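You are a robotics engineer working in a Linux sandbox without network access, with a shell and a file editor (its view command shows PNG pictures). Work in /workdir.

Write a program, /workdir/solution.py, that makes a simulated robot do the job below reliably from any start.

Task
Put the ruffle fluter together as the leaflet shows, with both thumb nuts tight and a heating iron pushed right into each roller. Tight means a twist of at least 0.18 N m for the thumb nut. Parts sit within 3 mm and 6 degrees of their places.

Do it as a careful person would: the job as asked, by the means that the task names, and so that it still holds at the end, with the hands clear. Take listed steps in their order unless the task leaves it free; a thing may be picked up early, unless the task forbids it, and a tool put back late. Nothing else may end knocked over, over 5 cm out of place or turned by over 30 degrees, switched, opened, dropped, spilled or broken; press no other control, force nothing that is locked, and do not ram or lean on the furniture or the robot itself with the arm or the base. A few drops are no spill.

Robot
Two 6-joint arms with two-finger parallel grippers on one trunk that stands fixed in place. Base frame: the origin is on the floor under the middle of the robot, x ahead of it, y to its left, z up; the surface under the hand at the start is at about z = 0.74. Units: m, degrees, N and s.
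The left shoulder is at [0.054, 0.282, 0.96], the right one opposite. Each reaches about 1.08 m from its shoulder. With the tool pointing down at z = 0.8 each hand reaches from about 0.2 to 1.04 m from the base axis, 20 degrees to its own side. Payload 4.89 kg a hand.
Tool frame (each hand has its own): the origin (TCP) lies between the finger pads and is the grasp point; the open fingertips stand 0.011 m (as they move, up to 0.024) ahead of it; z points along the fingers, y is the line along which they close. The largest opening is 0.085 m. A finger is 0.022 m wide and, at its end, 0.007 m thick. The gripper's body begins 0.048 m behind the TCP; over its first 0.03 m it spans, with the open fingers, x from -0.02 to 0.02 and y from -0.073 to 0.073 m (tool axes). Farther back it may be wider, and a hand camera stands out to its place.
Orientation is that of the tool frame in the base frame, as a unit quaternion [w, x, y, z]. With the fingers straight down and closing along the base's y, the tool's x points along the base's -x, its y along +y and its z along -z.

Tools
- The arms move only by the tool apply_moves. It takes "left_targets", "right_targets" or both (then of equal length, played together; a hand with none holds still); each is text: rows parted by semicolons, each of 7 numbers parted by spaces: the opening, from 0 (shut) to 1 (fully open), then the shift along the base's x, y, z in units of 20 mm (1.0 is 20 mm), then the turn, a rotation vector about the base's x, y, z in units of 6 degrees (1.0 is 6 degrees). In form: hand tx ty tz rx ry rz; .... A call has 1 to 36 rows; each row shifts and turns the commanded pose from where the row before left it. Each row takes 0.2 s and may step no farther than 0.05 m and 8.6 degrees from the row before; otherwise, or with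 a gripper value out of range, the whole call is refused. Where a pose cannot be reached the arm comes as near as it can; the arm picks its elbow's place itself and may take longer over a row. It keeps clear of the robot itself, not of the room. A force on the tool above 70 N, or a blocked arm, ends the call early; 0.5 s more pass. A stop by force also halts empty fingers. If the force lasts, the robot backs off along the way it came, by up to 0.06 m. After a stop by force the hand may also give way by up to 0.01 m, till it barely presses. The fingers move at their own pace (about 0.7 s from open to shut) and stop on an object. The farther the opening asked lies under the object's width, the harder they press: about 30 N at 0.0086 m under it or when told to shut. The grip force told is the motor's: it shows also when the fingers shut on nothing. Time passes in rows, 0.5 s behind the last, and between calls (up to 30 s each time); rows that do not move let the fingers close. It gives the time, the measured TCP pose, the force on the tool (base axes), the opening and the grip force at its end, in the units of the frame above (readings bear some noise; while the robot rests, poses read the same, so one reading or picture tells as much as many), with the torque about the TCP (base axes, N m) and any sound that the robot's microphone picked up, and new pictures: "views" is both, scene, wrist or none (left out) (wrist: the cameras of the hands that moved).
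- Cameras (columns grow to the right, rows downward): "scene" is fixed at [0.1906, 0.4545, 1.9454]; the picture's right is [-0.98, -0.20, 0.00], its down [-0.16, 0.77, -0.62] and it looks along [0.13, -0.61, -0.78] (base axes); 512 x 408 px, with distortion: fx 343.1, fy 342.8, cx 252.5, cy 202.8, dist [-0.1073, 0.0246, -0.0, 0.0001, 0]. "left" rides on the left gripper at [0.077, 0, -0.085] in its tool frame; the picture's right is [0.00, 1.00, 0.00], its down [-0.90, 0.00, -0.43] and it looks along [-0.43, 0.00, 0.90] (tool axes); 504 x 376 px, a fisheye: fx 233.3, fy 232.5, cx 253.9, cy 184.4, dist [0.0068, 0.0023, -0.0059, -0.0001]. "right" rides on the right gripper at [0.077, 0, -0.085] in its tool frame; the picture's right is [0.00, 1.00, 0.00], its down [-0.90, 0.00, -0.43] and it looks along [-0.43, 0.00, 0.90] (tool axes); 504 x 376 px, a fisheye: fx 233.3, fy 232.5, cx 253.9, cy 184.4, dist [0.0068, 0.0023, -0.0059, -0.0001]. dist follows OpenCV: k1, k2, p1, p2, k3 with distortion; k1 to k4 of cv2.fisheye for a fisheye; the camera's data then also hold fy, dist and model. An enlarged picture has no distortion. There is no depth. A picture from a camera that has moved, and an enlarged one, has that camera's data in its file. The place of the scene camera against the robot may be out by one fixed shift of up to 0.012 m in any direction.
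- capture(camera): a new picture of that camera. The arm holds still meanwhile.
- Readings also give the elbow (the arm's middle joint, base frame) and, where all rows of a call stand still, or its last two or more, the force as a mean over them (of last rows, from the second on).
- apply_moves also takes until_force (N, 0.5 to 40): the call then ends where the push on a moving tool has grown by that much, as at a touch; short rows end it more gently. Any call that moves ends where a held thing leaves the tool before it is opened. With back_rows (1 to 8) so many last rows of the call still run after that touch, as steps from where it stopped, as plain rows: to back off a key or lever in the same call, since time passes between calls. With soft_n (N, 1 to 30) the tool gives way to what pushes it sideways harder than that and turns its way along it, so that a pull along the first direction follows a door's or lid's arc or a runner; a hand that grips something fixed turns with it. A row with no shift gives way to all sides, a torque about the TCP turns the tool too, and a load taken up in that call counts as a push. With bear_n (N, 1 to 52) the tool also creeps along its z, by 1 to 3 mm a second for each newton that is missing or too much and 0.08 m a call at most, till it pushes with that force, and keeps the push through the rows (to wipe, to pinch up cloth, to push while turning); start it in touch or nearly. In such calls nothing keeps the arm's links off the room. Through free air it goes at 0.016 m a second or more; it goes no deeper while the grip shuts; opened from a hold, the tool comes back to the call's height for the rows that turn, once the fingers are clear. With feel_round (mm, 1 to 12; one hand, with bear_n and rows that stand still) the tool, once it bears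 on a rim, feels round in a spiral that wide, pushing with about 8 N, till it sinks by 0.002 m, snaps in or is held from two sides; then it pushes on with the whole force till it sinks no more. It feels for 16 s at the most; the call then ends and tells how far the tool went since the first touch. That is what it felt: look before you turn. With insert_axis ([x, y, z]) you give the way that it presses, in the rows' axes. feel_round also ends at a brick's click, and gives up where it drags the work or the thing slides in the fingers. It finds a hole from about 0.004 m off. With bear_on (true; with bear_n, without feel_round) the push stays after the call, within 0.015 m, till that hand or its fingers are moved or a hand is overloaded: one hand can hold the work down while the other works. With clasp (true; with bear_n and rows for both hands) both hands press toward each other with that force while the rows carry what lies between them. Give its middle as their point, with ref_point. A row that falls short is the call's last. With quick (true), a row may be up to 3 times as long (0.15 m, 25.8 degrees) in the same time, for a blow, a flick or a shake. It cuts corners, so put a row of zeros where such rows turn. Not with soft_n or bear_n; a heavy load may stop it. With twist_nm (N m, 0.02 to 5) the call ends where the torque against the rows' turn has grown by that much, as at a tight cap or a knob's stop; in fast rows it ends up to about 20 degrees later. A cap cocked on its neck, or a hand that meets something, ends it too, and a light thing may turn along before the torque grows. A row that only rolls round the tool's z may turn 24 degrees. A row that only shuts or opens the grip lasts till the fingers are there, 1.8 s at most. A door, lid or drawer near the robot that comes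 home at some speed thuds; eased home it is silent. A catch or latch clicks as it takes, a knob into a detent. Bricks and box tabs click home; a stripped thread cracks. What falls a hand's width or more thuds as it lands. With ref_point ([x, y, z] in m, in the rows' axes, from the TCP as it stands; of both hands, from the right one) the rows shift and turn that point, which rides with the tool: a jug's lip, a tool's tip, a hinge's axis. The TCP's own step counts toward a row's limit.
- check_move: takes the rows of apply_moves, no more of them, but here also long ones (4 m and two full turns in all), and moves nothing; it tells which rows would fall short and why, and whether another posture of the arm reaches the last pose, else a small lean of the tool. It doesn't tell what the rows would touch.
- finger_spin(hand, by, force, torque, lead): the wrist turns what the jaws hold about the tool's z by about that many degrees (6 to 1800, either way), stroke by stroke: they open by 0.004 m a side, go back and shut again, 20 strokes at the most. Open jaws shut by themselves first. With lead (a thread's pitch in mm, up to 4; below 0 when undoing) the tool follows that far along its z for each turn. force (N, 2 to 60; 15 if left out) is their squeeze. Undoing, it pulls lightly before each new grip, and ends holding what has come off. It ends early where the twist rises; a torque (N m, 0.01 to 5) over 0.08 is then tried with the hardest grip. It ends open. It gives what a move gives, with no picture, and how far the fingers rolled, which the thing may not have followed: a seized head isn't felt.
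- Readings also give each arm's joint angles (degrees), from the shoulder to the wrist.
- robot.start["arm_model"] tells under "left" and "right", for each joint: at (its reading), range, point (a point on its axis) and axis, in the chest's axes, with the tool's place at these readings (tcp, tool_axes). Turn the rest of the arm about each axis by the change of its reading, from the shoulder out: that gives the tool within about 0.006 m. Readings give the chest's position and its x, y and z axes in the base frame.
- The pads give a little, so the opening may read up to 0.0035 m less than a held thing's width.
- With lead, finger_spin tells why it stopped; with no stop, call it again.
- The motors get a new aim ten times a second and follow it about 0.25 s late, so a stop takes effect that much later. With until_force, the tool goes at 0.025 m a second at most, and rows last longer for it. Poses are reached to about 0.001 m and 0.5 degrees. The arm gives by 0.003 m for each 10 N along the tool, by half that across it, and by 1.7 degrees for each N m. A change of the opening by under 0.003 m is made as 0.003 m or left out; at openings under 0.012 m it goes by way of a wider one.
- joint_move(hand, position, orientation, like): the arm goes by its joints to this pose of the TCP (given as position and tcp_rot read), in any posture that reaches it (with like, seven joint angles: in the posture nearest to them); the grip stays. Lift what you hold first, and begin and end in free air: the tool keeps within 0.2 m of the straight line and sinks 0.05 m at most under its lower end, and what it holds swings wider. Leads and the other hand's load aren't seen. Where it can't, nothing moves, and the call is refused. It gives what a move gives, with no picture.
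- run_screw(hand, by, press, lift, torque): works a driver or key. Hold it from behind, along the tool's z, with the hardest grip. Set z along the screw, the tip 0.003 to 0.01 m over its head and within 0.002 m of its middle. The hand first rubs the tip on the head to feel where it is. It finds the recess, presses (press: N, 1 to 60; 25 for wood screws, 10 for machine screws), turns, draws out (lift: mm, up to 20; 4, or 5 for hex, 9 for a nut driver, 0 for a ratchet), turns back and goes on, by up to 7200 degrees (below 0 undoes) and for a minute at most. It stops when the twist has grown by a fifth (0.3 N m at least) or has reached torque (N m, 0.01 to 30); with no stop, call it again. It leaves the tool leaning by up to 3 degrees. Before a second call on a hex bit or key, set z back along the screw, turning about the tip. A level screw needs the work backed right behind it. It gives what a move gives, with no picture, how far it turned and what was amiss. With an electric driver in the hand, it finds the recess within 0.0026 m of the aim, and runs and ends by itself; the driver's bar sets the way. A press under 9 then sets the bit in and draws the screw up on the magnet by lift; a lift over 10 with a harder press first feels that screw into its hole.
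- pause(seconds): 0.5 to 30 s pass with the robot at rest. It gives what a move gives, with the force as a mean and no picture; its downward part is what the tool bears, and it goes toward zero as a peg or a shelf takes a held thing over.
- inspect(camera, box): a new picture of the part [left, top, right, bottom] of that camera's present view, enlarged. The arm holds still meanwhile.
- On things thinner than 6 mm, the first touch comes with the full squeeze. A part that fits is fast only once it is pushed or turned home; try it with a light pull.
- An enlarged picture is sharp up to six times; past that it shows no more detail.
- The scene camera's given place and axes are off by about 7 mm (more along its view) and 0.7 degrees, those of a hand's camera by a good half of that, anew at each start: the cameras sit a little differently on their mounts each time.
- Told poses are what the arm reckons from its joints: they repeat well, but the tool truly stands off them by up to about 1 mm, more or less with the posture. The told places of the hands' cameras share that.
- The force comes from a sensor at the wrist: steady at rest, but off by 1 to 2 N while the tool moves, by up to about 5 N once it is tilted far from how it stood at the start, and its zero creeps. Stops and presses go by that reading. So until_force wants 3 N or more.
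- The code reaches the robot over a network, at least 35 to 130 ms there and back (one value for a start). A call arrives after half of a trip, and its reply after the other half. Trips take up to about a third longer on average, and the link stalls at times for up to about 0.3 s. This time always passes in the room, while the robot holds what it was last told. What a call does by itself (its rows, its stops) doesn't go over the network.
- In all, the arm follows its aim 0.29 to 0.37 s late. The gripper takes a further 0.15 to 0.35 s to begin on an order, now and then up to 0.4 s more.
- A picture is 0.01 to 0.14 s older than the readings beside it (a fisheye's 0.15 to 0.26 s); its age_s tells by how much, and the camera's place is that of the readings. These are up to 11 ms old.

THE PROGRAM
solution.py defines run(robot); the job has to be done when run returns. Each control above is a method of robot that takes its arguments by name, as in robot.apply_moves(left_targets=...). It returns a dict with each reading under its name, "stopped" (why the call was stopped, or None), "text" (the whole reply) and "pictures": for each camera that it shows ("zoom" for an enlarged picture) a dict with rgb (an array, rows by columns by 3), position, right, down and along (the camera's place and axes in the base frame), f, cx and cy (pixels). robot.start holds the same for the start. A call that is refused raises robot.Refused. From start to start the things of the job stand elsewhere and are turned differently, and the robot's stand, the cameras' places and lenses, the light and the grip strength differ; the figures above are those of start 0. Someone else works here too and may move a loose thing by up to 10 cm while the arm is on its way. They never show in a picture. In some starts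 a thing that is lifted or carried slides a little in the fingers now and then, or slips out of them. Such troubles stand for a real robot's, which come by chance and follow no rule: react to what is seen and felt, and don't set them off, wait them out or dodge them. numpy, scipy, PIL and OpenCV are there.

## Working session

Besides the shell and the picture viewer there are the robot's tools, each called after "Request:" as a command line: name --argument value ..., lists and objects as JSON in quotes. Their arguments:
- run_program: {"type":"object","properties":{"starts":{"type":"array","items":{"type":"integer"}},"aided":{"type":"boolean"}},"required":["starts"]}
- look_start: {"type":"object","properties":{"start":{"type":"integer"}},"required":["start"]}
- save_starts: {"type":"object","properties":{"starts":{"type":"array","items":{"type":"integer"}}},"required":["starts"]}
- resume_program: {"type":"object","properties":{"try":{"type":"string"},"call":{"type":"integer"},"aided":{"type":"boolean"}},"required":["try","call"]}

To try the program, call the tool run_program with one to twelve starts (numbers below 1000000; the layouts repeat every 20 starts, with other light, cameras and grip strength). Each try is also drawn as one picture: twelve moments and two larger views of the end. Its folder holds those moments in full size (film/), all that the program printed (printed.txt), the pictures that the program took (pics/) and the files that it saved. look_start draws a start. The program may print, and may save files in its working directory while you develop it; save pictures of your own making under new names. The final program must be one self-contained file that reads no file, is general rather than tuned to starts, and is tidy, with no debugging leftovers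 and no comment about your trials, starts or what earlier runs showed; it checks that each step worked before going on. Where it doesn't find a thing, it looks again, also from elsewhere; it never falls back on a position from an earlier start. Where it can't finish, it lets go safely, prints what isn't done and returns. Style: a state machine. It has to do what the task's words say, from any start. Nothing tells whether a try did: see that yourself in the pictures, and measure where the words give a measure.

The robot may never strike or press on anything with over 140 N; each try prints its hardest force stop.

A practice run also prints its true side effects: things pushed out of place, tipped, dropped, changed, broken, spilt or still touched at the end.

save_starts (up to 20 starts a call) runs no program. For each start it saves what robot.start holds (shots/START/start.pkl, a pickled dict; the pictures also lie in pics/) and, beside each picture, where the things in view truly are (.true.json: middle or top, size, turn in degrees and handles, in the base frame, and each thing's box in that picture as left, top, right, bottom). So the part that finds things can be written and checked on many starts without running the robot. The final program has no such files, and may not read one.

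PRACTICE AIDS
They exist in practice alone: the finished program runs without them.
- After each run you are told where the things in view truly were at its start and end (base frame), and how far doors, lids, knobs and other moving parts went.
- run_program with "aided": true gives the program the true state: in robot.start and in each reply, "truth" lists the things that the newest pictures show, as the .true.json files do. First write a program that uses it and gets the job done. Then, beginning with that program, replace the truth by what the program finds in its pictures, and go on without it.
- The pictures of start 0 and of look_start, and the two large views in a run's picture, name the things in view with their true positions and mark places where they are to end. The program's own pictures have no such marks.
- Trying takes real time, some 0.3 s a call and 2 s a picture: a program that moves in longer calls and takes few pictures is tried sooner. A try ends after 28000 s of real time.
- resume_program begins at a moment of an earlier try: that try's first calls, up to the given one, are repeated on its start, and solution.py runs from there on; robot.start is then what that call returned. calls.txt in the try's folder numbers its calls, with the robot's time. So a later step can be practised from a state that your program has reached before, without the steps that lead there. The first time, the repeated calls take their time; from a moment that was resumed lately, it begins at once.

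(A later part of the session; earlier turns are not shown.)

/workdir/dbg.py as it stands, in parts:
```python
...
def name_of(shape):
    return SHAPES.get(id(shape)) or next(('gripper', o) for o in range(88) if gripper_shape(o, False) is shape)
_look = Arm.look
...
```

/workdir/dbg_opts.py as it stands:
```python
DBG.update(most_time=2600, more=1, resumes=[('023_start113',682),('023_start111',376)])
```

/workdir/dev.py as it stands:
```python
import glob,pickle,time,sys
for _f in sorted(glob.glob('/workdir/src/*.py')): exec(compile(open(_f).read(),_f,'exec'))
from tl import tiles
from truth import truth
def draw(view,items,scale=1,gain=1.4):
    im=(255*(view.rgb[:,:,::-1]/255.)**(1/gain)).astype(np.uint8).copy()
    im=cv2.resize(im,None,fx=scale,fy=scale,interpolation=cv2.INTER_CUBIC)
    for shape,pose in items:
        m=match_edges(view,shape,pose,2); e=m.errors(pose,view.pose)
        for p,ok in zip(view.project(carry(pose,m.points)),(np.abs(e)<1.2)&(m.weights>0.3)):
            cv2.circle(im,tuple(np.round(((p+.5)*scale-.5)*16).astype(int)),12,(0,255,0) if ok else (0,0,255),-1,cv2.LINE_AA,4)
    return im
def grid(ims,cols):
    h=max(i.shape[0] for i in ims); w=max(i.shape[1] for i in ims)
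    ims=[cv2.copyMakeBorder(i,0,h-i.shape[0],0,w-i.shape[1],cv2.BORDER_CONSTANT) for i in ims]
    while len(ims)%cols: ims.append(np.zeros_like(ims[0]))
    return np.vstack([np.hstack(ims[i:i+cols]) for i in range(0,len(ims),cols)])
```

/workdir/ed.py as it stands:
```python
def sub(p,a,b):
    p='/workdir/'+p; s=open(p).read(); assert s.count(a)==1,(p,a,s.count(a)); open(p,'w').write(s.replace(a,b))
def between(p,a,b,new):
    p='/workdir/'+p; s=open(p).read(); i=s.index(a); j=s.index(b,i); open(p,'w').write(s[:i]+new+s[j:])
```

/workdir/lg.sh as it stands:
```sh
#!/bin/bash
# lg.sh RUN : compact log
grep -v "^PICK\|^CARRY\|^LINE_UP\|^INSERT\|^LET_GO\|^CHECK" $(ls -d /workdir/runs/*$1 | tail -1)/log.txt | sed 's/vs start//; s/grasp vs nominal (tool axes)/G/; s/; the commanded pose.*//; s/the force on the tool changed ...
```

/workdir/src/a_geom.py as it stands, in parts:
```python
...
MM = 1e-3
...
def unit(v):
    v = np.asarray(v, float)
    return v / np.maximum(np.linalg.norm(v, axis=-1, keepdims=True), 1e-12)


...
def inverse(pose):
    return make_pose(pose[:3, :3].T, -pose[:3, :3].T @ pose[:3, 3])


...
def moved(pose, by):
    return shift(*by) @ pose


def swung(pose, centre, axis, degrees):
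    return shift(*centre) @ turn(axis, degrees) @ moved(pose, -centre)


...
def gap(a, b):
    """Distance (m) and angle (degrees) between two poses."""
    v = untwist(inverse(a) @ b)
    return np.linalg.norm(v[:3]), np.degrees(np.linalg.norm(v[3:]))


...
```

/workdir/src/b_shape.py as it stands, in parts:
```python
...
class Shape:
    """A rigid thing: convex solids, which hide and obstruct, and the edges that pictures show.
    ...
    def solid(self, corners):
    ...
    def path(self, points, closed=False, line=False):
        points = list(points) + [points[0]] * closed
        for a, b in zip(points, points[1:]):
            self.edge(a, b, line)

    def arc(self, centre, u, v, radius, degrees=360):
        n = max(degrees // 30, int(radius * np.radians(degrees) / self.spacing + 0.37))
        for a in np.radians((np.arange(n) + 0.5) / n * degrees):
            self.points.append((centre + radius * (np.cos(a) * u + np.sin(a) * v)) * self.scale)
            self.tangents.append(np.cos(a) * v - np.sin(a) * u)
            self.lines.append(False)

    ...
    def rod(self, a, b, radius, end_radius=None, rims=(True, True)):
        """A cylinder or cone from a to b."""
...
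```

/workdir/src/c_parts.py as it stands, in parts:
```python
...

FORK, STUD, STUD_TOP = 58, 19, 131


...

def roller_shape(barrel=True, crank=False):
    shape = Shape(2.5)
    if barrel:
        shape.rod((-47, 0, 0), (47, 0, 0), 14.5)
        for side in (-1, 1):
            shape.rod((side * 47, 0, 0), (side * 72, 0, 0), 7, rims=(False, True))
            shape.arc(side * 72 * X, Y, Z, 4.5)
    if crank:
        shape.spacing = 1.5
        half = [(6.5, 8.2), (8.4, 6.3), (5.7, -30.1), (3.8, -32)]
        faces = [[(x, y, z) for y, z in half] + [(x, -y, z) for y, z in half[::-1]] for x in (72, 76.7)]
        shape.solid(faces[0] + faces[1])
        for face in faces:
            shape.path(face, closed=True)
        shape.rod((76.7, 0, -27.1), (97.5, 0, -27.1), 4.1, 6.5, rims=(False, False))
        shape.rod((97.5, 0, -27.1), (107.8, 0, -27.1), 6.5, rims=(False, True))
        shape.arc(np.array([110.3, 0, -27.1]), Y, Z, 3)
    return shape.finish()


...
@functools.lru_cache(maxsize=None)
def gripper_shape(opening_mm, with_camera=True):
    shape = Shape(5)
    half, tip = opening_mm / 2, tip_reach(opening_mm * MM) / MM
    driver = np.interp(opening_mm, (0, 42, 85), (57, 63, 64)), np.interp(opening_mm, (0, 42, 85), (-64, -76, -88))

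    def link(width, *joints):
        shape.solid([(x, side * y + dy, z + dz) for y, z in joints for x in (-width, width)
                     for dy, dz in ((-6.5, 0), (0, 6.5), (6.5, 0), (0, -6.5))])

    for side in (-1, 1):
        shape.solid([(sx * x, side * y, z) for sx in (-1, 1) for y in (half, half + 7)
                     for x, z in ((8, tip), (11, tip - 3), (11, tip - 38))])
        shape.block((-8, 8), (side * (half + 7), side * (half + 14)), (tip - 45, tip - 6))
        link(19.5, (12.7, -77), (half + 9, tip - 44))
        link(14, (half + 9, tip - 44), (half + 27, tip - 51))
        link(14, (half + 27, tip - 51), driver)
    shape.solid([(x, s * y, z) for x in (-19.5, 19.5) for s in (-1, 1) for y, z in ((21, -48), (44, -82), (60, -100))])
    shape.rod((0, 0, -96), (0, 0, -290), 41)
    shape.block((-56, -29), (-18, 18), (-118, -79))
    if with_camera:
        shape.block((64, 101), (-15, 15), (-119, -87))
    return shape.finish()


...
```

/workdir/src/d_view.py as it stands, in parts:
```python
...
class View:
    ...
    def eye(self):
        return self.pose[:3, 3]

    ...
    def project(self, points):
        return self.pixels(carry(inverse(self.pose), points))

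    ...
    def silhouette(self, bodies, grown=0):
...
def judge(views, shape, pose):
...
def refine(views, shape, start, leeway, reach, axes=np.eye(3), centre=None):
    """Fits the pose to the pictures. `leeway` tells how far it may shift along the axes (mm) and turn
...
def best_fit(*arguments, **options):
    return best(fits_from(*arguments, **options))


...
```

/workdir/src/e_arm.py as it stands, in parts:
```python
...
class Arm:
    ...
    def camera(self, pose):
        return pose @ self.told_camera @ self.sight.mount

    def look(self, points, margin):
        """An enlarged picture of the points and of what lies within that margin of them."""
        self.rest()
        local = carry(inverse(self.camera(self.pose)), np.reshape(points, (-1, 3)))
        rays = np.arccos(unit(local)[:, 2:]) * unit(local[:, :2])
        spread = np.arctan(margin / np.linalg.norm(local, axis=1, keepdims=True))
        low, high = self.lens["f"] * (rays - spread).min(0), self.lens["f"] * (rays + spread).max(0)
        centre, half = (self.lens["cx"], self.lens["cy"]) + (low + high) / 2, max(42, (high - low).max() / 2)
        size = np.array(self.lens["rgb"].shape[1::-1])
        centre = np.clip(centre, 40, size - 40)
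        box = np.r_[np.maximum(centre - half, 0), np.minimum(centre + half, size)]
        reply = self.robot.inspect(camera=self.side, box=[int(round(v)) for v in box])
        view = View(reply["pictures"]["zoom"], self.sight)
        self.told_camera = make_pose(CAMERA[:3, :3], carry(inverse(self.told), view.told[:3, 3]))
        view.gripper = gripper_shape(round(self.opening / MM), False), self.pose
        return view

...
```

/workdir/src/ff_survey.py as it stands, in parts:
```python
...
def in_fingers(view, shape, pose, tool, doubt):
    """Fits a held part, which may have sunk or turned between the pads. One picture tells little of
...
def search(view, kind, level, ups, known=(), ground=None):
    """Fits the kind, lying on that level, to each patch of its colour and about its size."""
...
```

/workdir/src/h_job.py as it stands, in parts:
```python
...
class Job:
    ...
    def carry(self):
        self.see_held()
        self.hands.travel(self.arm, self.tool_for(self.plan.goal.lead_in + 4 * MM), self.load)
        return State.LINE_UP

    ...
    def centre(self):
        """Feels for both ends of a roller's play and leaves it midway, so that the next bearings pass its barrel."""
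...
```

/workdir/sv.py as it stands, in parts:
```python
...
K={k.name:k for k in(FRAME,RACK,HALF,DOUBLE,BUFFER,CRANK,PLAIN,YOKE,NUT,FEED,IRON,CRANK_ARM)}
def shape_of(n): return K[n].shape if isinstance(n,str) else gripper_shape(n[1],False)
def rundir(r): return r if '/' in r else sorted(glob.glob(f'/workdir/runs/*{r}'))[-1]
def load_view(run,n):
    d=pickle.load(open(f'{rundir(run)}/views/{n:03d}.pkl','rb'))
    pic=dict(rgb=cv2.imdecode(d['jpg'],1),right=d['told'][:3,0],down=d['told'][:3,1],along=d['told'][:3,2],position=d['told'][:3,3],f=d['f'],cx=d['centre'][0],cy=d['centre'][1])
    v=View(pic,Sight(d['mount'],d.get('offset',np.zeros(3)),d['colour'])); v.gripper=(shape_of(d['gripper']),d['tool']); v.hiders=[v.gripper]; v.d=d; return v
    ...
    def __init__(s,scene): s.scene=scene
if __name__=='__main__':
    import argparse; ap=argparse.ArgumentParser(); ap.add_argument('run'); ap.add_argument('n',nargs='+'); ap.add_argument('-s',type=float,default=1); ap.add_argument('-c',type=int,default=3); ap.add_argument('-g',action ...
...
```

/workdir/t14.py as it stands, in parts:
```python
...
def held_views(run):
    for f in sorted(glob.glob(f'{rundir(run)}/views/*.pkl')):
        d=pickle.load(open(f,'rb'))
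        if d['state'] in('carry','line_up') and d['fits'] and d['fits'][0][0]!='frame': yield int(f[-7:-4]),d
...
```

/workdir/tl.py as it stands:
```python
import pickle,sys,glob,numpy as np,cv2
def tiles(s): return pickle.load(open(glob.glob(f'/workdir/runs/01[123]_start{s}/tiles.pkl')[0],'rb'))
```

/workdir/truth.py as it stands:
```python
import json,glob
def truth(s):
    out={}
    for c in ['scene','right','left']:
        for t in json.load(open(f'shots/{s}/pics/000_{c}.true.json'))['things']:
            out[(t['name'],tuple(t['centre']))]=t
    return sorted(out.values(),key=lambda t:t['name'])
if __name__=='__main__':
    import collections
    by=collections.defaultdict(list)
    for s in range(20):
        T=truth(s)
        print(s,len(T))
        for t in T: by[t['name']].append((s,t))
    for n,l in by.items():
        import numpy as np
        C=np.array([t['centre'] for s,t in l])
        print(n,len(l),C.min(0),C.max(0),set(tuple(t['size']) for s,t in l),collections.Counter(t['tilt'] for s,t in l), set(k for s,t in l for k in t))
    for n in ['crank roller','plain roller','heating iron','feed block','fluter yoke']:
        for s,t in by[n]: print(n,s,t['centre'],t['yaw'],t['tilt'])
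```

Request:
resume_program --try "023_start111" --call 376

```text
start 111: the program ran to its end; ended at 1190 s after 182 calls; force stops 0; side effects: none; picture: runs/027_start111/film.png
truly, at the start (base frame, m): half bearing middle [0.698, 0.143, 0.748], turned -180.0 degrees; half bearing middle [0.563, 0.083, 0.748], turned -104.0 degrees; double bearing middle [0.719, 0.204, 0.755], turned -142.0 degrees; rubber buffer middle [0.554, -0.073, 0.747], turned -153.0 degrees; half bearing middle [0.678, 0.261, 0.748], turned 99.0 degrees; half bearing middle [0.632, 0.057, 0.748], turned -113.0 degrees; double bearing middle [0.66, -0.032, 0.755], turned 96.0 degrees; rubber buffer middle [0.795, 0.266, 0.747], turned 69.0 degrees; crank roller middle [0.711, -0.353, 0.755], turned -87.0 degrees; plain roller middle [0.836, -0.314, 0.784], turned -89.0 degrees; heating iron middle [0.889, -0.298, 0.774], turned -89.0 degrees; heating iron middle [0.934, -0.297, 0.774], turned -89.0 degrees; fluter yoke middle [0.849, 0.145, 0.753], turned 36.0 degrees; feed block middle [0.609, -0.268, 0.767], turned 83.0 degrees; thumb nut middle [0.823, -0.132, 0.748], turned -118.0 degrees; thumb nut middle [0.855, -0.187, 0.748], turned -25.0 degrees
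truly, at the end (base frame, m): half bearing middle [0.75, -0.062, 0.782], turned 90.0 degrees; half bearing middle [0.563, 0.083, 0.748], turned -104.0 degrees; double bearing middle [0.75, -0.178, 0.805], turned 90.0 degrees; rubber buffer middle [0.554, -0.073, 0.747], turned -153.0 degrees; half bearing middle [0.75, -0.178, 0.782], turned -90.0 degrees; half bearing middle [0.632, 0.057, 0.748], turned -113.0 degrees; double bearing middle [0.75, -0.062, 0.805], turned -90.0 degrees; rubber buffer middle [0.795, 0.266, 0.747], turned 69.0 degrees; crank roller middle [0.751, -0.14, 0.779], turned -90.0 degrees; plain roller middle [0.75, -0.12, 0.82], turned -90.0 degrees; heating iron middle [0.889, -0.298, 0.774], turned -89.0 degrees; heating iron middle [0.934, -0.297, 0.774], turned -89.0 degrees; fluter yoke middle [0.849, 0.145, 0.753], turned 36.0 degrees; feed block middle [0.609, -0.268, 0.767], turned 83.0 degrees; thumb nut middle [0.823, -0.132, 0.748], turned -118.0 degrees; thumb nut middle [0.855, -0.187, 0.748], turned -25.0 degrees
CHOOSE: the plain roller cannot be taken where it lies
INSERT: the plain roller does not go in
Not done: left upper half bearing, right upper half bearing, left rubber buffer, right rubber buffer, yoke, left thumb nut, right thumb nut, feed block, lower heating iron, upper heating iron
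calls 182 views 45 clock 1190.2 real 539
```

```bash
cd /workdir; ./lg.sh 026_start113 | grep "plan\|examine\|drag\|stop\|!!!" | cut -c1-150; echo; ./lg.sh 027_start111 | grep "plan\|examine.*roller\|stop\|!!!\|^   at\|plain roller \[" | cut -c1-150
```

```text
   plan left heating iron [0.816 -0.075 0.747] -> in the open tilts 25 25 grip [-22.6 -0.7 39.0] [0.06 -1.0 0] open 12.0 standoff 0 cost 56.1 goalcost
   drag from [815.9 -74.5 746.5]
   stop 8 left [0.819 -0.0143 0.7771] stopped in row 4 (left hand): touch
   examine 6 heating iron [0.832 -0.059 0.774] 0.59 -> heating iron [0.834 -0.075 0.744] [-0.04 0 1.0] 0.66
   plan left heating iron [0.834 -0.075 0.744] -> in the open tilts 25 25 grip [-23.1 -0.4 38.8] [-0.41 -0.88 -0.23] open 12.0 standoff 0 cost 50.4 go
   drag from [834.9 -75.4 743.6]
   stop 32 left [0.8366 -0.0147 0.7777] stopped in row 4 (left hand): touch
   examine 12 heating iron [0.847 -0.06 0.774] 0.59 -> heating iron [0.849 -0.074 0.746] [-0.02 -0.01 1.0] 0.68
   plan left heating iron [0.849 -0.074 0.746] -> upper heating iron tilts 29 30 grip [-25.8 0 19.6] [-0.87 0 -0.5] open 25.9 standoff 0 cost 10.7 goa
   stop 70 left [0.7499 0.0259 0.8398] stopped in row 23 (left hand): touch

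   !!! Trouble the plain roller cannot be taken where it lies
   examine 23 plain roller [0.75 -0.12 0.824] 0.62 -> plain roller [0.749 -0.12 0.829] [-0.11 -0.14 0.98] 0.66
    plain roller [0.7487 -0.12 0.8291] yaw -90.4 up [-0.11 -0.14 0.98] q 0.66
   plan right plain roller [0.749 -0.12 0.829] -> plain roller tilts 9 0 grip [0 -3.7 14.0] [-1.0 0 0] open 41.0 standoff 0 cost 0.2 goalcost 0 cpu 0.
   stop 90 right [0.7504 -0.1214 0.8366] stopped in row 7 (right hand): touch
   at [0.4 0.5 4.2] [-0.1 0.4 -0.1] force [-0.9 0.4 -0.2]
   stop 91 right [0.7493 -0.1205 0.8359] stopped in row 2 (right hand): it sank and bears again or is held from two sides
   at [-0.4 -0.5 3.5] [0.3 -0.2 -0.1] force [2.8 0.4 -1.8]
   at [-0.4 -0.5 3.5] [0.3 -0.2 -0.1] force [2.8 0.4 -1.8]
   stop 100 right [0.7504 -0.1205 0.8364] stopped in row 7 (right hand): touch
   at [-0.2 0.5 4.5] [0.2 0.1 0] force [-1.0 -0.1 -2.1]
   stop 101 right [0.7508 -0.1196 0.8352] stopped in row 2 (right hand): it sank and bears again or is held from two sides
   at [-1.1 0.8 3.3] [-0.4 -0.2 -0.4] force [-0.8 -1.2 -1.9]
   at [-1.1 0.8 3.3] [-0.4 -0.2 -0.4] force [-0.8 -1.2 -1.9]
   stop 110 right [0.7505 -0.1197 0.8428] stopped in row 6 (right hand): touch
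   at [0.2 0.6 11.4] [0.1 -0.4 0] force [0.2 -0.2 -4.2]
   stop 111 right [0.7499 -0.1193 0.8347] stopped in row 2 (right hand): it sank and bears again or is held from two sides
   at [-1.1 0 3.2] [0.1 3.7 0] force [1.3 -0.5 -0.2]
   at [-1.1 0 3.2] [0.1 3.7 0] force [1.3 -0.5 -0.2]
   stop 120 right [0.7504 -0.1195 0.8344] stopped in row 7 (right hand): touch
   at [0.2 0.6 2.5] [0.3 0.5 0] force [-1.0 -0.8 -3.7]
   at [0.6 0.5 2.5] [0.1 -0.2 0.5] force [-1.8 2.5 1.4]
   at [0.6 0.5 2.5] [0.1 -0.2 0.5] force [-1.8 2.5 1.4]
   !!! Trouble the plain roller does not go in
   stop 125 right [0.6534 0.2004 0.7692] stopped in row 8 (right hand): touch
   examine 38 plain roller [0.65 0.198 0.769] 0.73 -> plain roller [0.654 0.2 0.755] [0.01 -0.11 0.99] 0.84
   last loose plain roller [0.6539 0.1995 0.7547] up [0.01 -0.11 0.99] q 0.84
   plan right plain roller [0.654 0.2 0.755] -> plain roller tilts 9 0 grip [0 -4.5 16.9] [-1.0 0 0] open 41.0 standoff 0 cost 1.3 goalcost 0 cpu 0.5
   stop 161 right [0.7501 -0.1189 0.8443] stopped in row 5 (right hand): touch
   at [-0.7 0.5 12.9] [0.1 0.1 0.1] force [0.4 0.4 -2.3]
   stop 162 right [0.7496 -0.117 0.8362] stopped in row 2 (right hand): it sank and bears again or is held from two sides
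   at [-2.7 0.1 4.8] [0.6 0.7 -0.4] force [1.9 0 -1.4]
   at [-2.7 0.1 4.8] [0.6 0.7 -0.4] force [1.9 0 -1.4]
   stop 170 right [0.7499 -0.1174 0.8359] stopped in row 7 (right hand): touch
   at [0.1 0.4 -1.7] [0 0 -0.3] force [-0.4 -0.5 -2.3]
   at [0.1 0.4 -1.7] [0 0 -0.3] force [-0.4 -0.5 -2.3]
   stop 171 right [0.7497 -0.1194 0.8358] stopped in row 8 (right hand): touch
   stop 172 right [0.75 -0.1165 0.8359] stopped in row 9 (right hand): touch
```

```bash
cd /workdir; ./lg.sh 027_start111 | grep -A200 "plan right plain roller \[0.749" | grep "fit.*roller\|G \[" | cut -c1-110 | head -44; python3 sv.py 027_start111 23 24 30 38-43 -c 5 -s 0.6
```

```text
   fit 23 plain roller share 0.68 merit 66  [0.3 1.6 0] [0 0 0]
   fit 23 plain roller share 0.53 merit 10  [1.3 1.7 0] [0 0 0.1]
   fit 23 plain roller share 0.67 merit 64  [0.3 1.6 0] [0 0 0]
   fit 23 plain roller share 0.53 merit 10  [1.3 1.7 0] [0 0 0.1]
   opening 29.5 G [0 0 0.4] [-0.2 0 0.1]
   fit 24 plain roller share 0.48 merit -6  [0 -0.4 -1.4] [0 -0.4 -0.5]
   fit 24 plain roller share 0.51 merit 3  [-0.2 -0.6 0.3] [-0.1 6.3 -0.3]
   fit 24 plain roller share 0.59 merit 28  [7.1 -0.5 1.4] [-0.1 8.2 -0.4]
   opening 29.5 G [0.2 -0.4 -1.0] [-0.1 -0.4 -0.3]
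   fit 25 plain roller share 0.63 merit 46  [0 0.5 -0.4] [0 -0.6 0.3]
   fit 25 plain roller share 0.61 merit 39  [-0.2 -0.2 8.1] [0 10.5 0.6]
   fit 25 plain roller share 0.63 merit 45  [5.6 -0.2 8.4] [0 10.3 0.6]
   opening 29.5 G [0.2 0.1 -1.4] [-0.1 -1.0 -0.1]
   fit 27 plain roller share 0.66 merit 56  [0.1 -0.1 -0.5] [0 -1.6 0.3]
   fit 27 plain roller share 0.63 merit 39  [-0.3 -0.1 3.3] [-0.1 6.5 0.2]
   fit 27 plain roller share 0.62 merit 41  [5.9 -0.1 3.5] [-0.1 8.0 0.2]
   opening 29.5 G [0.2 0 -1.9] [-0.1 -2.6 0.2]
   fit 29 plain roller share 0.58 merit 27  [0 0.1 0.1] [0 -0.8 0]
   fit 29 plain roller share 0.71 merit 63  [-0.3 0.2 3.6] [0.1 6.5 -0.1]
   opening 28.8 G [0.4 0.1 -2.2] [-0.1 -7.1 0.1]
   fit 31 plain roller share 0.7 merit 60  [0 0 0.4] [0 0.1 -0.1]
   fit 31 plain roller share 0.73 merit 66  [-0.5 0 4.3] [0 11.1 -0.1]
   fit 31 plain roller share 0.72 merit 64  [5.7 0.1 4.2] [0 11.4 0]
   opening 28.8 G [0.3 0.2 -1.8] [-0.1 -7.0 0]
   fit 38 plain roller share 0.64 merit 54  [0 0.1 0] [0 0 -0.1]
   fit 38 plain roller share 0.63 merit 48  [0 0.1 0] [0 0 -0.1]
   fit 38 plain roller share 0.64 merit 54  [0 0.1 0] [0 0 -0.1]
   fit 38 plain roller share 0.63 merit 50  [0 0.1 0] [0 0 -0.1]
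   opening 29.5 G [0.1 0 0.1] [0 0 -0.1]
   fit 39 plain roller share 0.73 merit 78  [-0.1 -0.6 -0.8] [0.2 -1.2 -0.1]
   fit 39 plain roller share 0.75 merit 84  [0.5 -0.6 3.5] [0.2 10.0 -0.1]
   opening 29.5 G [0 -0.6 -0.6] [0.2 -1.2 -0.2]
   fit 40 plain roller share 0.37 merit -45  [0 0.2 2.8] [0 -0.8 0.4]
   fit 40 plain roller share 0.48 merit -5  [0.1 0.2 -0.7] [-0.1 3.9 0.7]
   fit 40 plain roller share 0.59 merit 31  [9.1 0.7 3.0] [-0.1 12.6 0.3]
   opening 29.5 G [-0.1 -0.4 -5.3] [0.1 -8.4 0.5]
   fit 42 plain roller share 0.49 merit -3  [0.1 -0.3 3.4] [0 -1.4 0.9]
   fit 42 plain roller share 0.58 merit 24  [-0.4 -0.5 15.2] [0.3 5.6 -0.3]
   fit 42 plain roller share 0.69 merit 59  [7.9 0.2 10.3] [0 11.1 0.3]
   opening 28.8 G [1.4 -0.2 1.2] [0.1 -8.3 0.8]
   fit 44 plain roller share 0.76 merit 83  [-0.8 0.6 0.5] [0.3 0.5 0.2]
```

View /workdir/v/a.png

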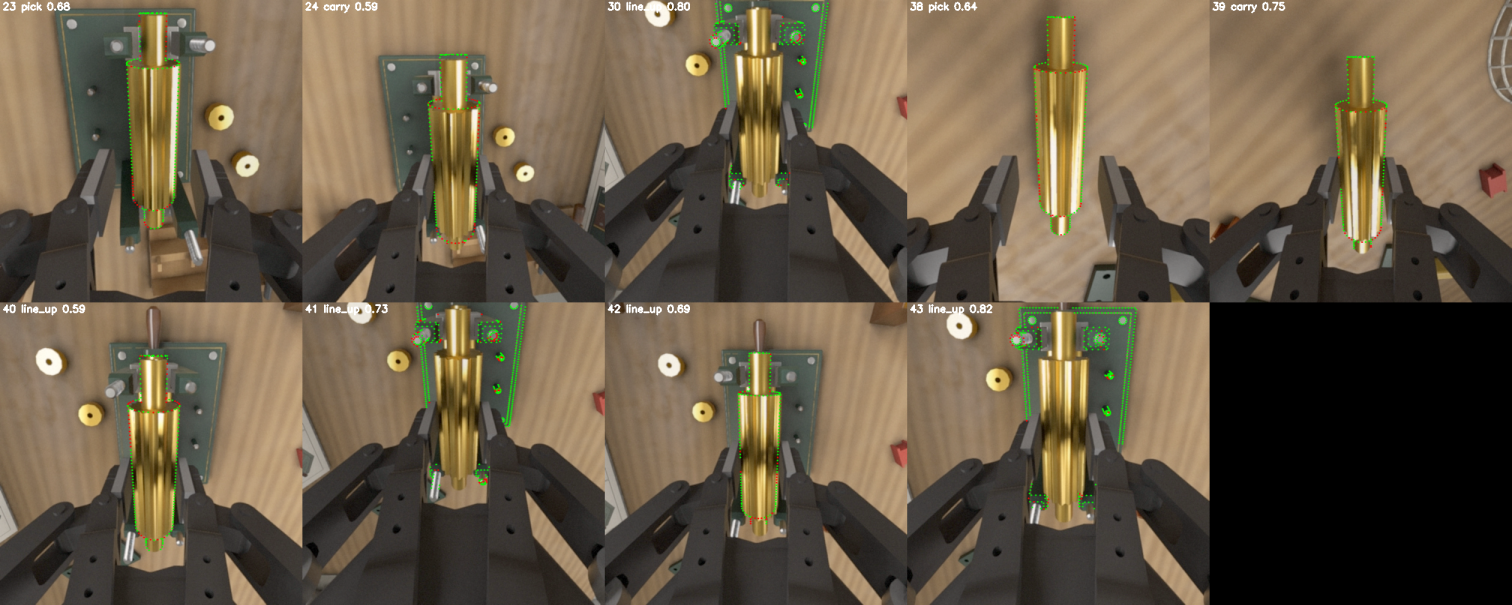

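```bash
cd /workdir; cat > t23.py <<'E'
from sv import *
def common(run,ns,crop=(90,290),k=2):
    vs=[load_view(run,n) for n in ns]; a=vs[0]; out=[]
    Km=lambda v,k=1:np.array([[v.f*k,0,v.centre[0]*k],[0,v.f*k,v.centre[1]*k],[0,0,1]])
    for v,n in zip(vs,ns):
        R=(inverse(a.d['tool'])@a.told)[:3,:3].T@(inverse(v.d['tool'])@v.told)[:3,:3]
        im=cv2.warpPerspective(draw(v,[]),Km(a,k)@R@np.linalg.inv(Km(v)),tuple(a.size*k),flags=cv2.INTER_CUBIC)
        c=a.size[0]//2*k; im=im[:,c-60*k:c+60*k].copy()
        for y in range(0,im.shape[0],50): im[y,::6]=(255,255,255)
        cv2.putText(im,str(n),(4,16),0,.55,(255,255,255),2); out.append(im)
    return out
if __name__=='__main__': cv2.imwrite('v/a.png',np.hstack(common(sys.argv[1],[int(x) for x in sys.argv[2:]]))[60:800])
E
python3 t23.py 027_start111 39 40 42 24 25 29
```

```text
(no output)
```

View /workdir/v/a.png

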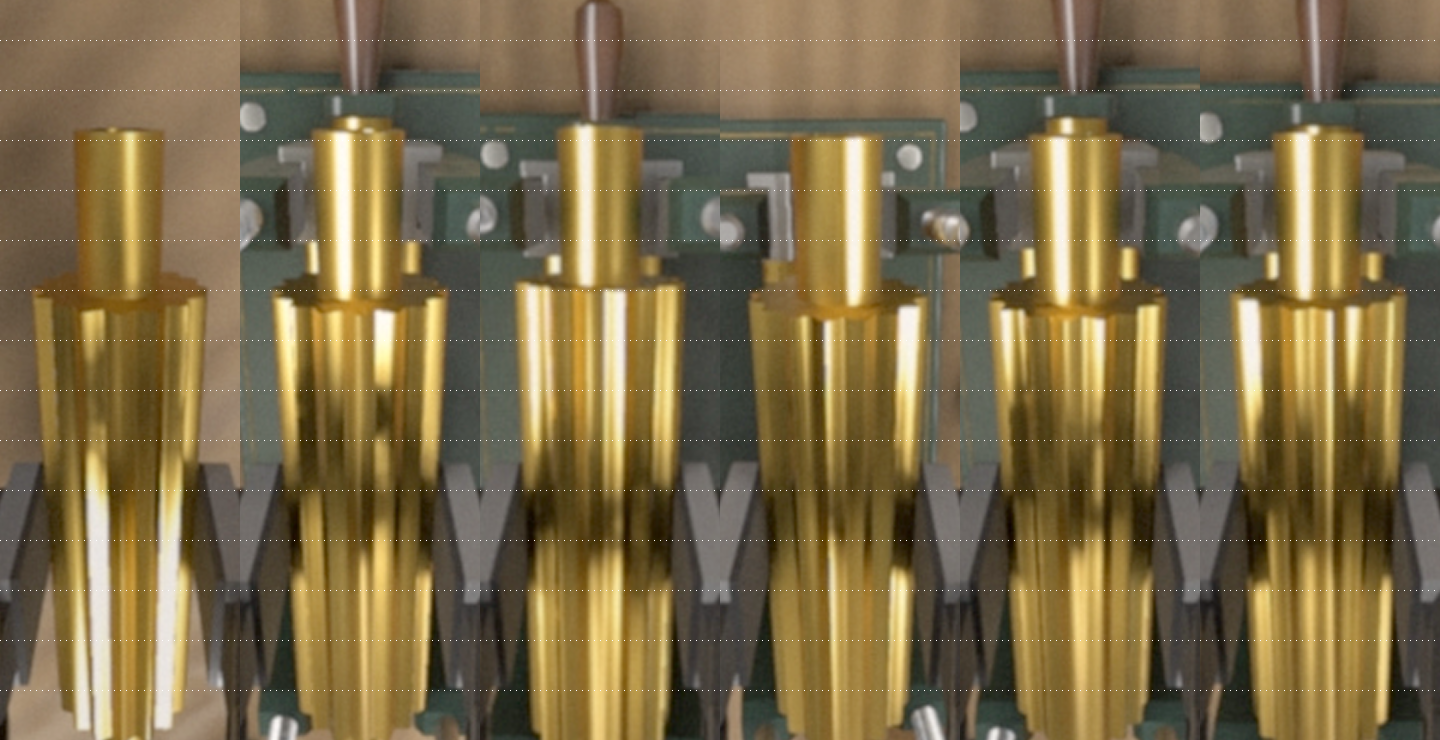

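```bash
cd /workdir
cat > t24.py <<'E'
from t14 import *
import dev, multiprocessing as mp
RUNS=[r for r in sorted(glob.glob('/workdir/runs/02[2-9]*')+glob.glob('/workdir/runs/0[3-9]*')) if '117' not in r and os.path.exists(r+'/views')] if (os:=__import__('os')) else 0
def cases():
    out=[]
    for run in RUNS:
        prev=None
        for n,d in held_views(run):
            name,pose,share,start,hid=d['fits'][0]; k=K[name]
            if d['state']=='carry':
                g=min(k.grips,key=lambda g:gap(g.tool,inverse(start)@d['tool'])[1]*MM+gap(g.tool,inverse(start)@d['tool'])[0])
                dist,ang=gap(inverse(pose)@d['tool'],inverse(start)@d['tool'])
                ok=ang<2.5 and np.linalg.norm(carry(pose,k.shape.middle)-carry(start,k.shape.middle))<1.8*MM and share>.55
                prev=(n,inverse(d['tool'])@pose,next(i for i,x in enumerate(k.grips) if x is g)) if ok else None
            elif prev and prev[0]==n-1: out.append((run,n,name,prev[1],prev[2]))
    return out
def one(c):
    run,n,name,grasp,gi=c; k=K[name]; v=load_view(run,n); d=v.d; tool=d['tool']; v.hiders=[(shape_of(a),b) for a,b in d['fits'][0][4]]
    true=tool@grasp; rng=np.random.default_rng(n); closing=tool[:3,1]; level=unit(np.cross(Z,closing)); res=[]
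    shape=k.grips[gi].shape or k.shape; pads=carry(tool,(0,0,.015)); arm=np.linalg.norm(carry(true,shape.hull)-pads,axis=1).max()
    ends=shape.middle+np.outer((-1,1),np.eye(3)[shape.size.argmax()]*shape.size/2)
    for j in range(3):
        start=true if j==0 else moved(swung(true,pads,closing,np.degrees(rng.uniform(-9,9)*MM/arm)),rng.uniform(0,6)*MM*Z)
        f=dev.in_fingers(v,shape,start,tool,0.2); e=(carry(f.pose,ends)-carry(true,ends))/MM
        res.append((np.abs(e@level).max(),np.abs(e[:,2]).max(),f.share))
    return res
def report(C,verbose=True):
    with mp.Pool(2) as p: R=np.array(p.map(one,C))
    for name in sorted({c[2] for c in C}):
        i=[j for j,c in enumerate(C) if c[2]==name]; r=R[i]; bad=(r[...,0]>1.5)|(r[...,1]>3)
        print(f'{name:15}{len(i):3} share {np.percentile(r[:,0,2],(10,50)).round(2)} same: bad {bad[:,0].sum()} med {np.median(r[:,0,:2],0).round(1)} | moved: bad {bad[:,1:].sum()} med {np.median(r[:,1:,:2],(0,1)).round(1)}', [(C[j][0][-12:].replace('_start','/'),C[j][1]) for j,b in zip(i,bad[:,0]) if b][:6] if verbose else '')
    return R
if __name__=='__main__':
    C=[c for c in cases() if re.search(sys.argv[1],c[2])]; report(C)
E
time OMP_NUM_THREADS=1 python3 t24.py .
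```

```text
crank roller    16 share [0.54 0.61] same: bad 3 med [0.2 2.2] | moved: bad 19 med [0.3 3.9] [('/022/32', 40), ('/022/36', 48), ('023/115', 44)]
double bearing  33 share [0.79 0.91] same: bad 1 med [0.1 0.9] | moved: bad 1 med [0.3 0.9] [('023/111', 66)]
feed block      11 share [0.73 0.89] same: bad 2 med [0.1 0.4] | moved: bad 4 med [0.3 0.5] [('/022/27', 129), ('023/115', 156)]
half bearing    62 share [0.78 0.91] same: bad 5 med [0.1 0.6] | moved: bad 14 med [0.5 0.7] [('023/108', 96), ('023/108', 124), ('023/108', 130), ('023/119', 47), ('023/119', 106)]
heating iron    22 share [0.81 0.84] same: bad 2 med [0.  0.5] | moved: bad 5 med [0.1 0.5] [('/022/25', 102), ('/022/32', 92)]
plain roller    11 share [0.46 0.64] same: bad 5 med [0.  2.7] | moved: bad 14 med [0.3 4.2] [('/022/25', 57), ('023/108', 75), ('023/113', 70), ('023/118', 69), ('027/111', 40)]
rubber buffer   18 share [0.73 0.87] same: bad 0 med [0.1 0.7] | moved: bad 2 med [0.5 0.7] []
thumb nut       24 share [0.79 0.87] same: bad 0 med [0.1 0.7] | moved: bad 3 med [0.3 0.8] []
yoke            10 share [0.71 0.75] same: bad 3 med [0.1 1.5] | moved: bad 9 med [0.3 1.9] [('/022/27', 113), ('/022/36', 82), ('023/115', 131)]
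real	7m16.374s
user	12m53.410s
sys	0m0.972s
```

```bash
cd /workdir; cat > t25.py <<'E'
from t24 import *
ims=[]
for run in RUNS:
  for n,d in held_views(run):
    name,pose,share,start,hid=d['fits'][0]
    if d['state']=='carry' and re.search(sys.argv[1],name) and len(ims)<6:
        v=load_view(run,n); v.hiders=[v.gripper]; tool=d['tool']; closing=tool[:3,1]; level=unit(np.cross(Z,closing))
        sh=K[name].shape
        p=refine([v],sh,start,(0,1,0,1,0,1),1.2*MM,np.column_stack([level,closing,np.cross(level,closing)]))
        im=draw(v,[(sh,p)],3); c=int(v.project(carry(p,sh.middle))[0]*3); w=int(sys.argv[2]); im=im[60:1060,max(c-w,0):c+w].copy()
        cv2.putText(im,f'{n} {judge([v],sh,p).share:.2f}',(4,16),0,.55,(255,255,255),2); ims.append(im)
cv2.imwrite('v/a.png',grid(ims,6))
E
python3 t25.py "plain" 135
```

```text
(no output)
```

View /workdir/v/a.png

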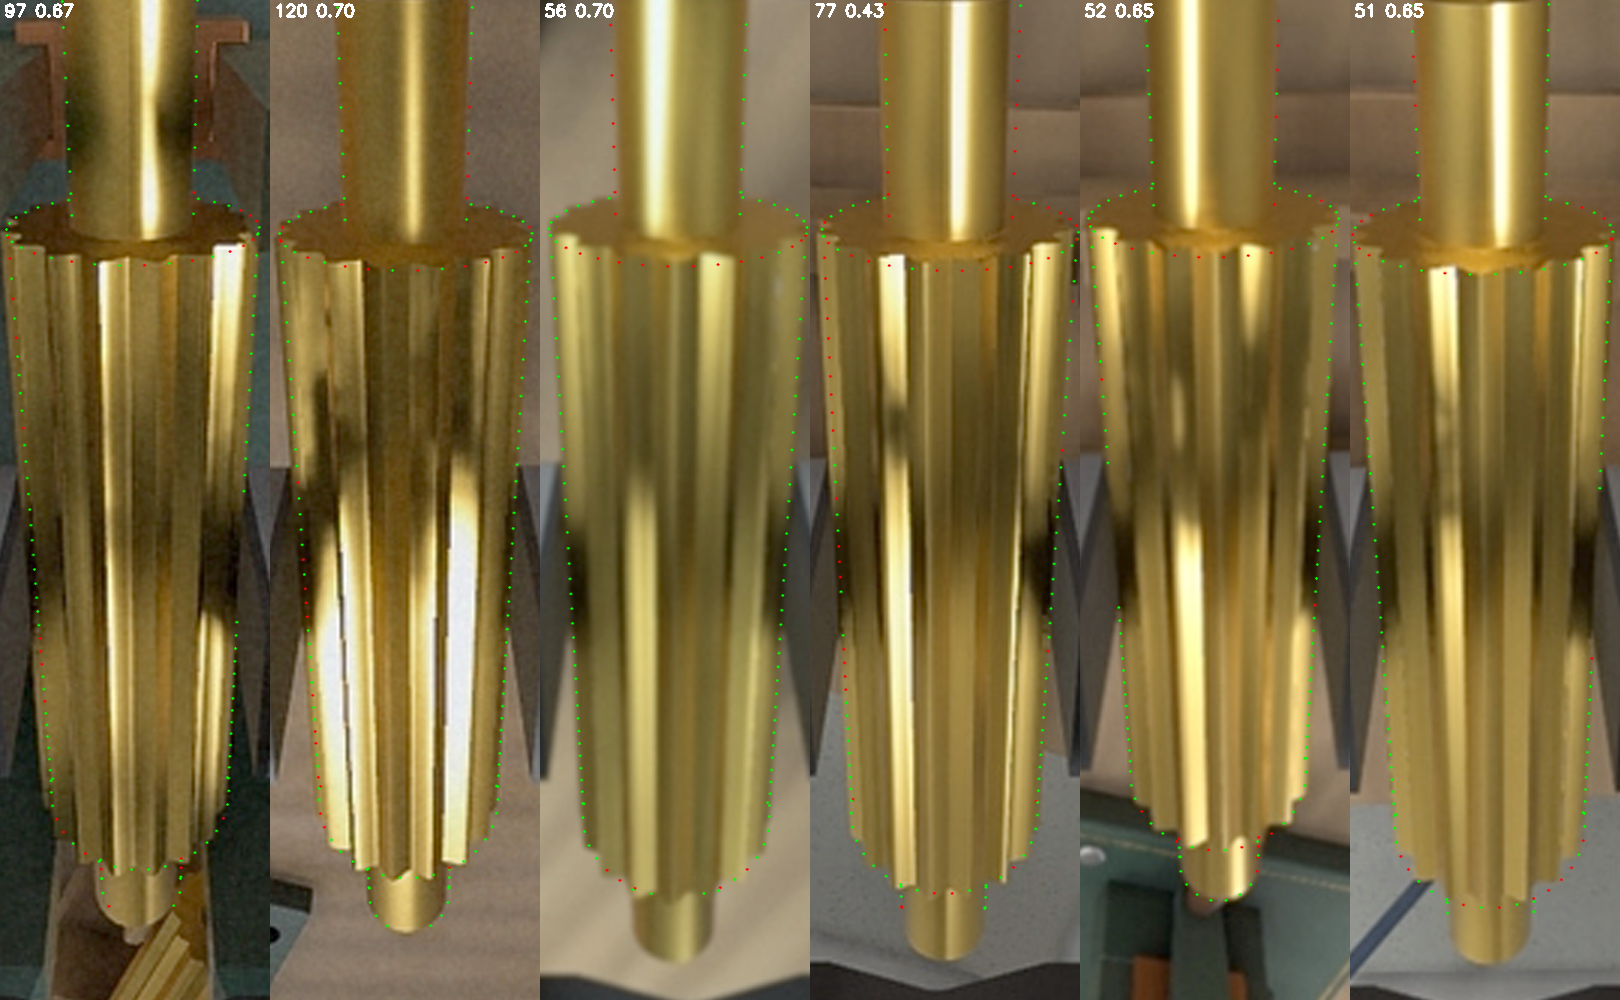

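```bash
cd /workdir; python3 - <<'E'
from ed import *
between('src/c_parts.py','def roller_shape(','    if crank:','''def roller_shape(barrel=True, crank=False, spacings=(2.5, 2.5)):
    """`spacings` are those of the edge points on the barrel and on the journals."""
    shape = Shape(spacings[0])
    if barrel:
        shape.rod((-47, 0, 0), (47, 0, 0), 14.4, rims=(False, False))
        shape.spacing = spacings[1]
        for side in (-1, 1):
            shape.rod((side * 47, 0, 0), (side * 72, 0, 0), 6.85)
            shape.arc(side * 72 * X, Y, Z, 4.5)
            shape.arc(side * 47 * X, Y, Z, RIM)
''')
sub('src/c_parts.py','FORK, STUD, STUD_TOP = 58, 19, 131','FORK, STUD, STUD_TOP = 58, 19, 131\nRIM = 14.2')
sub('src/c_parts.py','''    shape.solid([(x, s * y, z) for x in (-19.5, 19.5) for s in (-1, 1) for y, z in ((21, -48), (44, -82), (60, -100))])
''','''    shape.solid([(sx * x, sy * y, z) for sx in (-1, 1) for sy in (-1, 1)
                 for x, y, z in ((PALM, 21, -48), (19.5, 44, -82), (19.5, 60, -100))])
''')
sub('src/c_parts.py','RIM = 14.2','RIM = 14.2\nPALM = 19.5')
E
cat > t26.py <<'E'
from t24 import *
ims=[]
for run,n in (('022_start25',56),('023_start118',68),('022_start32',63)):
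    v=load_view(run,n); im=draw(v,[],2); g=v.gripper
    for i,c in enumerate(g[0].corners):
        m=v.silhouette([(type('S',(),dict(corners=[c])),g[1])])
        for k in cv2.findContours(cv2.resize(m,None,fx=2,fy=2,interpolation=cv2.INTER_NEAREST),cv2.RETR_EXTERNAL,cv2.CHAIN_APPROX_SIMPLE)[0]: cv2.polylines(im,[k],True,[(255,200,0),(0,255,0),(0,0,255),(255,0,255),(0,255,255)][i%5] if i<10 else (255,255,255),1)
    ims.append(im[350:,250:750])
cv2.imwrite('v/a.png',grid(ims,3))
E
python3 t26.py
```

```text
(no output)
```

View /workdir/v/a.png

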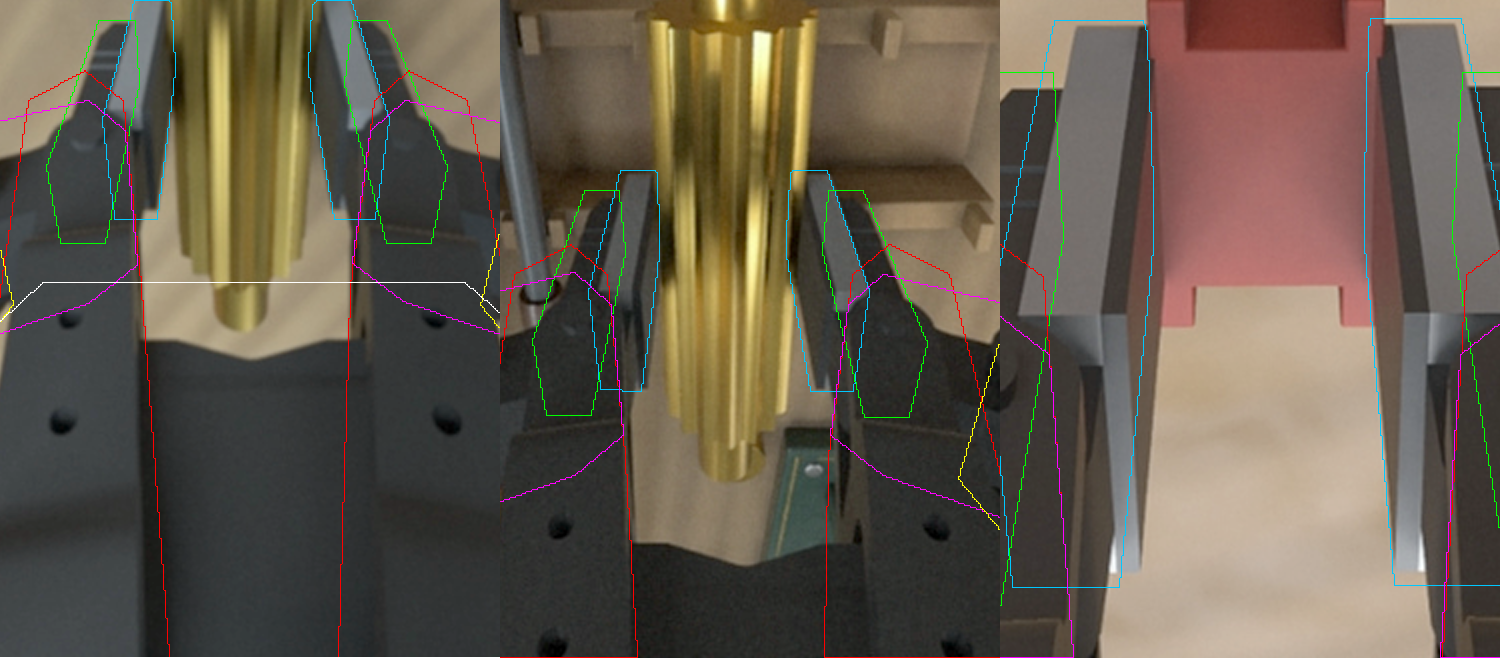

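```bash
cd /workdir; python3 - <<'E'
from ed import *
sub('src/c_parts.py','''    shape.solid([(sx * x, sy * y, z) for sx in (-1, 1) for sy in (-1, 1)
                 for x, y, z in ((PALM, 21, -48), (19.5, 44, -82), (19.5, 60, -100))])
''','''    palm = (21, -54 if as_seen else -48), (44, -82), (60, -100)
    shape.solid([(x, side * y, z) for x in (-19.5, 19.5) for side in (-1, 1) for y, z in palm])
''')
sub('src/c_parts.py','\nPALM = 19.5','')
sub('src/c_parts.py','''def gripper_shape(opening_mm, with_camera=True):
''','''def gripper_shape(opening_mm, as_seen=False):
    """The room that the gripper needs, or the gripper as its own camera sees it."""
''')
sub('src/c_parts.py','if with_camera:','if not as_seen:')
sub('src/e_arm.py','gripper_shape(round(self.opening / MM), False)','gripper_shape(round(self.opening / MM), True)')
sub('dbg.py','gripper_shape(o, False)','gripper_shape(o, True)')
sub('sv.py','gripper_shape(n[1],False)','gripper_shape(n[1],True)')
E
cat > t27.py <<'E'
# candidates per hypothesis for held views; truth = nominal grasp at CARRY
from t24 import *
def cases2():
    out=[]
    for run in RUNS:
        prev=None
        for n,d in held_views(run):
            name,pose,share,start,hid=d['fits'][0]; k=K[name]
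            if d['state']=='carry':
                gi=min(range(len(k.grips)),key=lambda i:gap(k.grips[i].tool,inverse(start)@d['tool'])[1]*MM+gap(k.grips[i].tool,inverse(start)@d['tool'])[0])
                prev=(n,inverse(d['tool'])@start,gi); out.append((run,n,name,*prev[1:]))
            elif prev and prev[0]==n-1: out.append((run,n,name,*prev[1:]))
    return out
def hyps(v,shape,pose,tool):
    closing, pads = tool[:3, 1], carry(tool, (0, 0, 0.015)); level = unit(np.cross(Z, closing))
    down, step = np.cross(level, closing), np.degrees(2 * MM / np.linalg.norm(carry(pose, shape.hull) - pads, axis=1).max())
    pivot = {"axes": np.column_stack([level, closing, down]), "centre": pads}
    f0=best_fit([v],shape,[pose],(0,.5,0,1,0,1),rough=1*MM,**pivot)
    f1=best_fit([v],shape,[f0.pose],(0,.5,3,1,5,1),rough=.6*MM,**pivot)
    starts=[moved(swung(f0.pose,pads,closing,k*step),z*down*MM) for k in range(-7,8) for z in range(-4,11,2)]
    f2=best_fit([v],shape,starts,(0,.5,3,1,5,1),tries=6,rough=1*MM,**pivot)
    return f0,f1,f2
SH={}
def one2(c):
    run,n,name,grasp,gi=c; k=K[name]; v=load_view(run,n); d=v.d; tool=d['tool']; v.hiders=[(shape_of(a),b) for a,b in d['fits'][0][4]]
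    true=tool@grasp; rng=np.random.default_rng(n); closing=tool[:3,1]; level=unit(np.cross(Z,closing)); res=[]
    shape=SH.get(name) or k.grips[gi].shape or k.shape; pads=carry(tool,(0,0,.015)); arm=np.linalg.norm(carry(true,shape.hull)-pads,axis=1).max()
    ends=shape.middle+np.outer((-1,1),np.eye(3)[shape.size.argmax()]*shape.size/2)
    for j in range(2):
        start=true if j==0 else moved(swung(true,pads,closing,np.degrees(rng.uniform(-9,9)*MM/arm)),rng.uniform(0,4)*MM*Z)
        for f in hyps(v,shape,start,tool):
            e=(carry(f.pose,ends)-carry(true,ends))/MM; res.append((np.abs(e@level).max(),np.abs(e[:,2]).max(),f.share))
    return res
def rep(C,tag=''):
    with mp.Pool(2) as p: R=np.array(p.map(one2,C))
    for name in sorted({c[2] for c in C}):
        i=[j for j,c in enumerate(C) if c[2]==name]; r=R[i]; P=lambda x,q=(10,50,90):np.percentile(x,q).round(2)
        print(tag,f'{name:14}{len(i):3} s0',P(r[:,0,2]),'gain1',P(r[:,1,2]-r[:,0,2],(50,90)),'gain2',P(r[:,2,2]-r[:,0,2],(50,90)),'err1',P(r[:,1,1],(50,90)),'| moved gain',P(r[:,5,2]-r[:,3,2],(10,50)),'err',P(r[:,5,1],(50,75,90)))
    return R
if __name__=='__main__':
    C=[c for c in cases2() if 'plain' in c[2]]
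    for sp,dev.RIM in (((2.5,2.5),14.2),((5,1.2),14.2),((5,1.2),13.7)):
        SH['plain roller']=roller_shape(spacings=sp); rep(C,(sp,dev.RIM))
E
time OMP_NUM_THREADS=1 python3 t27.py
```

```text
((2.5, 2.5), 14.2) plain roller   31 s0 [0.4  0.63 0.7 ] gain1 [0.01 0.07] gain2 [0.05 0.11] err1 [1.14 2.47] | moved gain [0.07 0.14] err [1.77 3.83 5.2 ]
((5, 1.2), 14.2) plain roller   31 s0 [0.35 0.52 0.63] gain1 [0.02 0.06] gain2 [0.03 0.14] err1 [1.01 1.76] | moved gain [0.11 0.18] err [1.47 3.55 5.1 ]
((5, 1.2), 13.7) plain roller   31 s0 [0.33 0.51 0.62] gain1 [0.03 0.07] gain2 [0.05 0.16] err1 [1.13 2.04] | moved gain [0.09 0.2 ] err [1.54 2.31 4.71]
real	2m8.066s
user	3m34.607s
sys	0m0.827s
```

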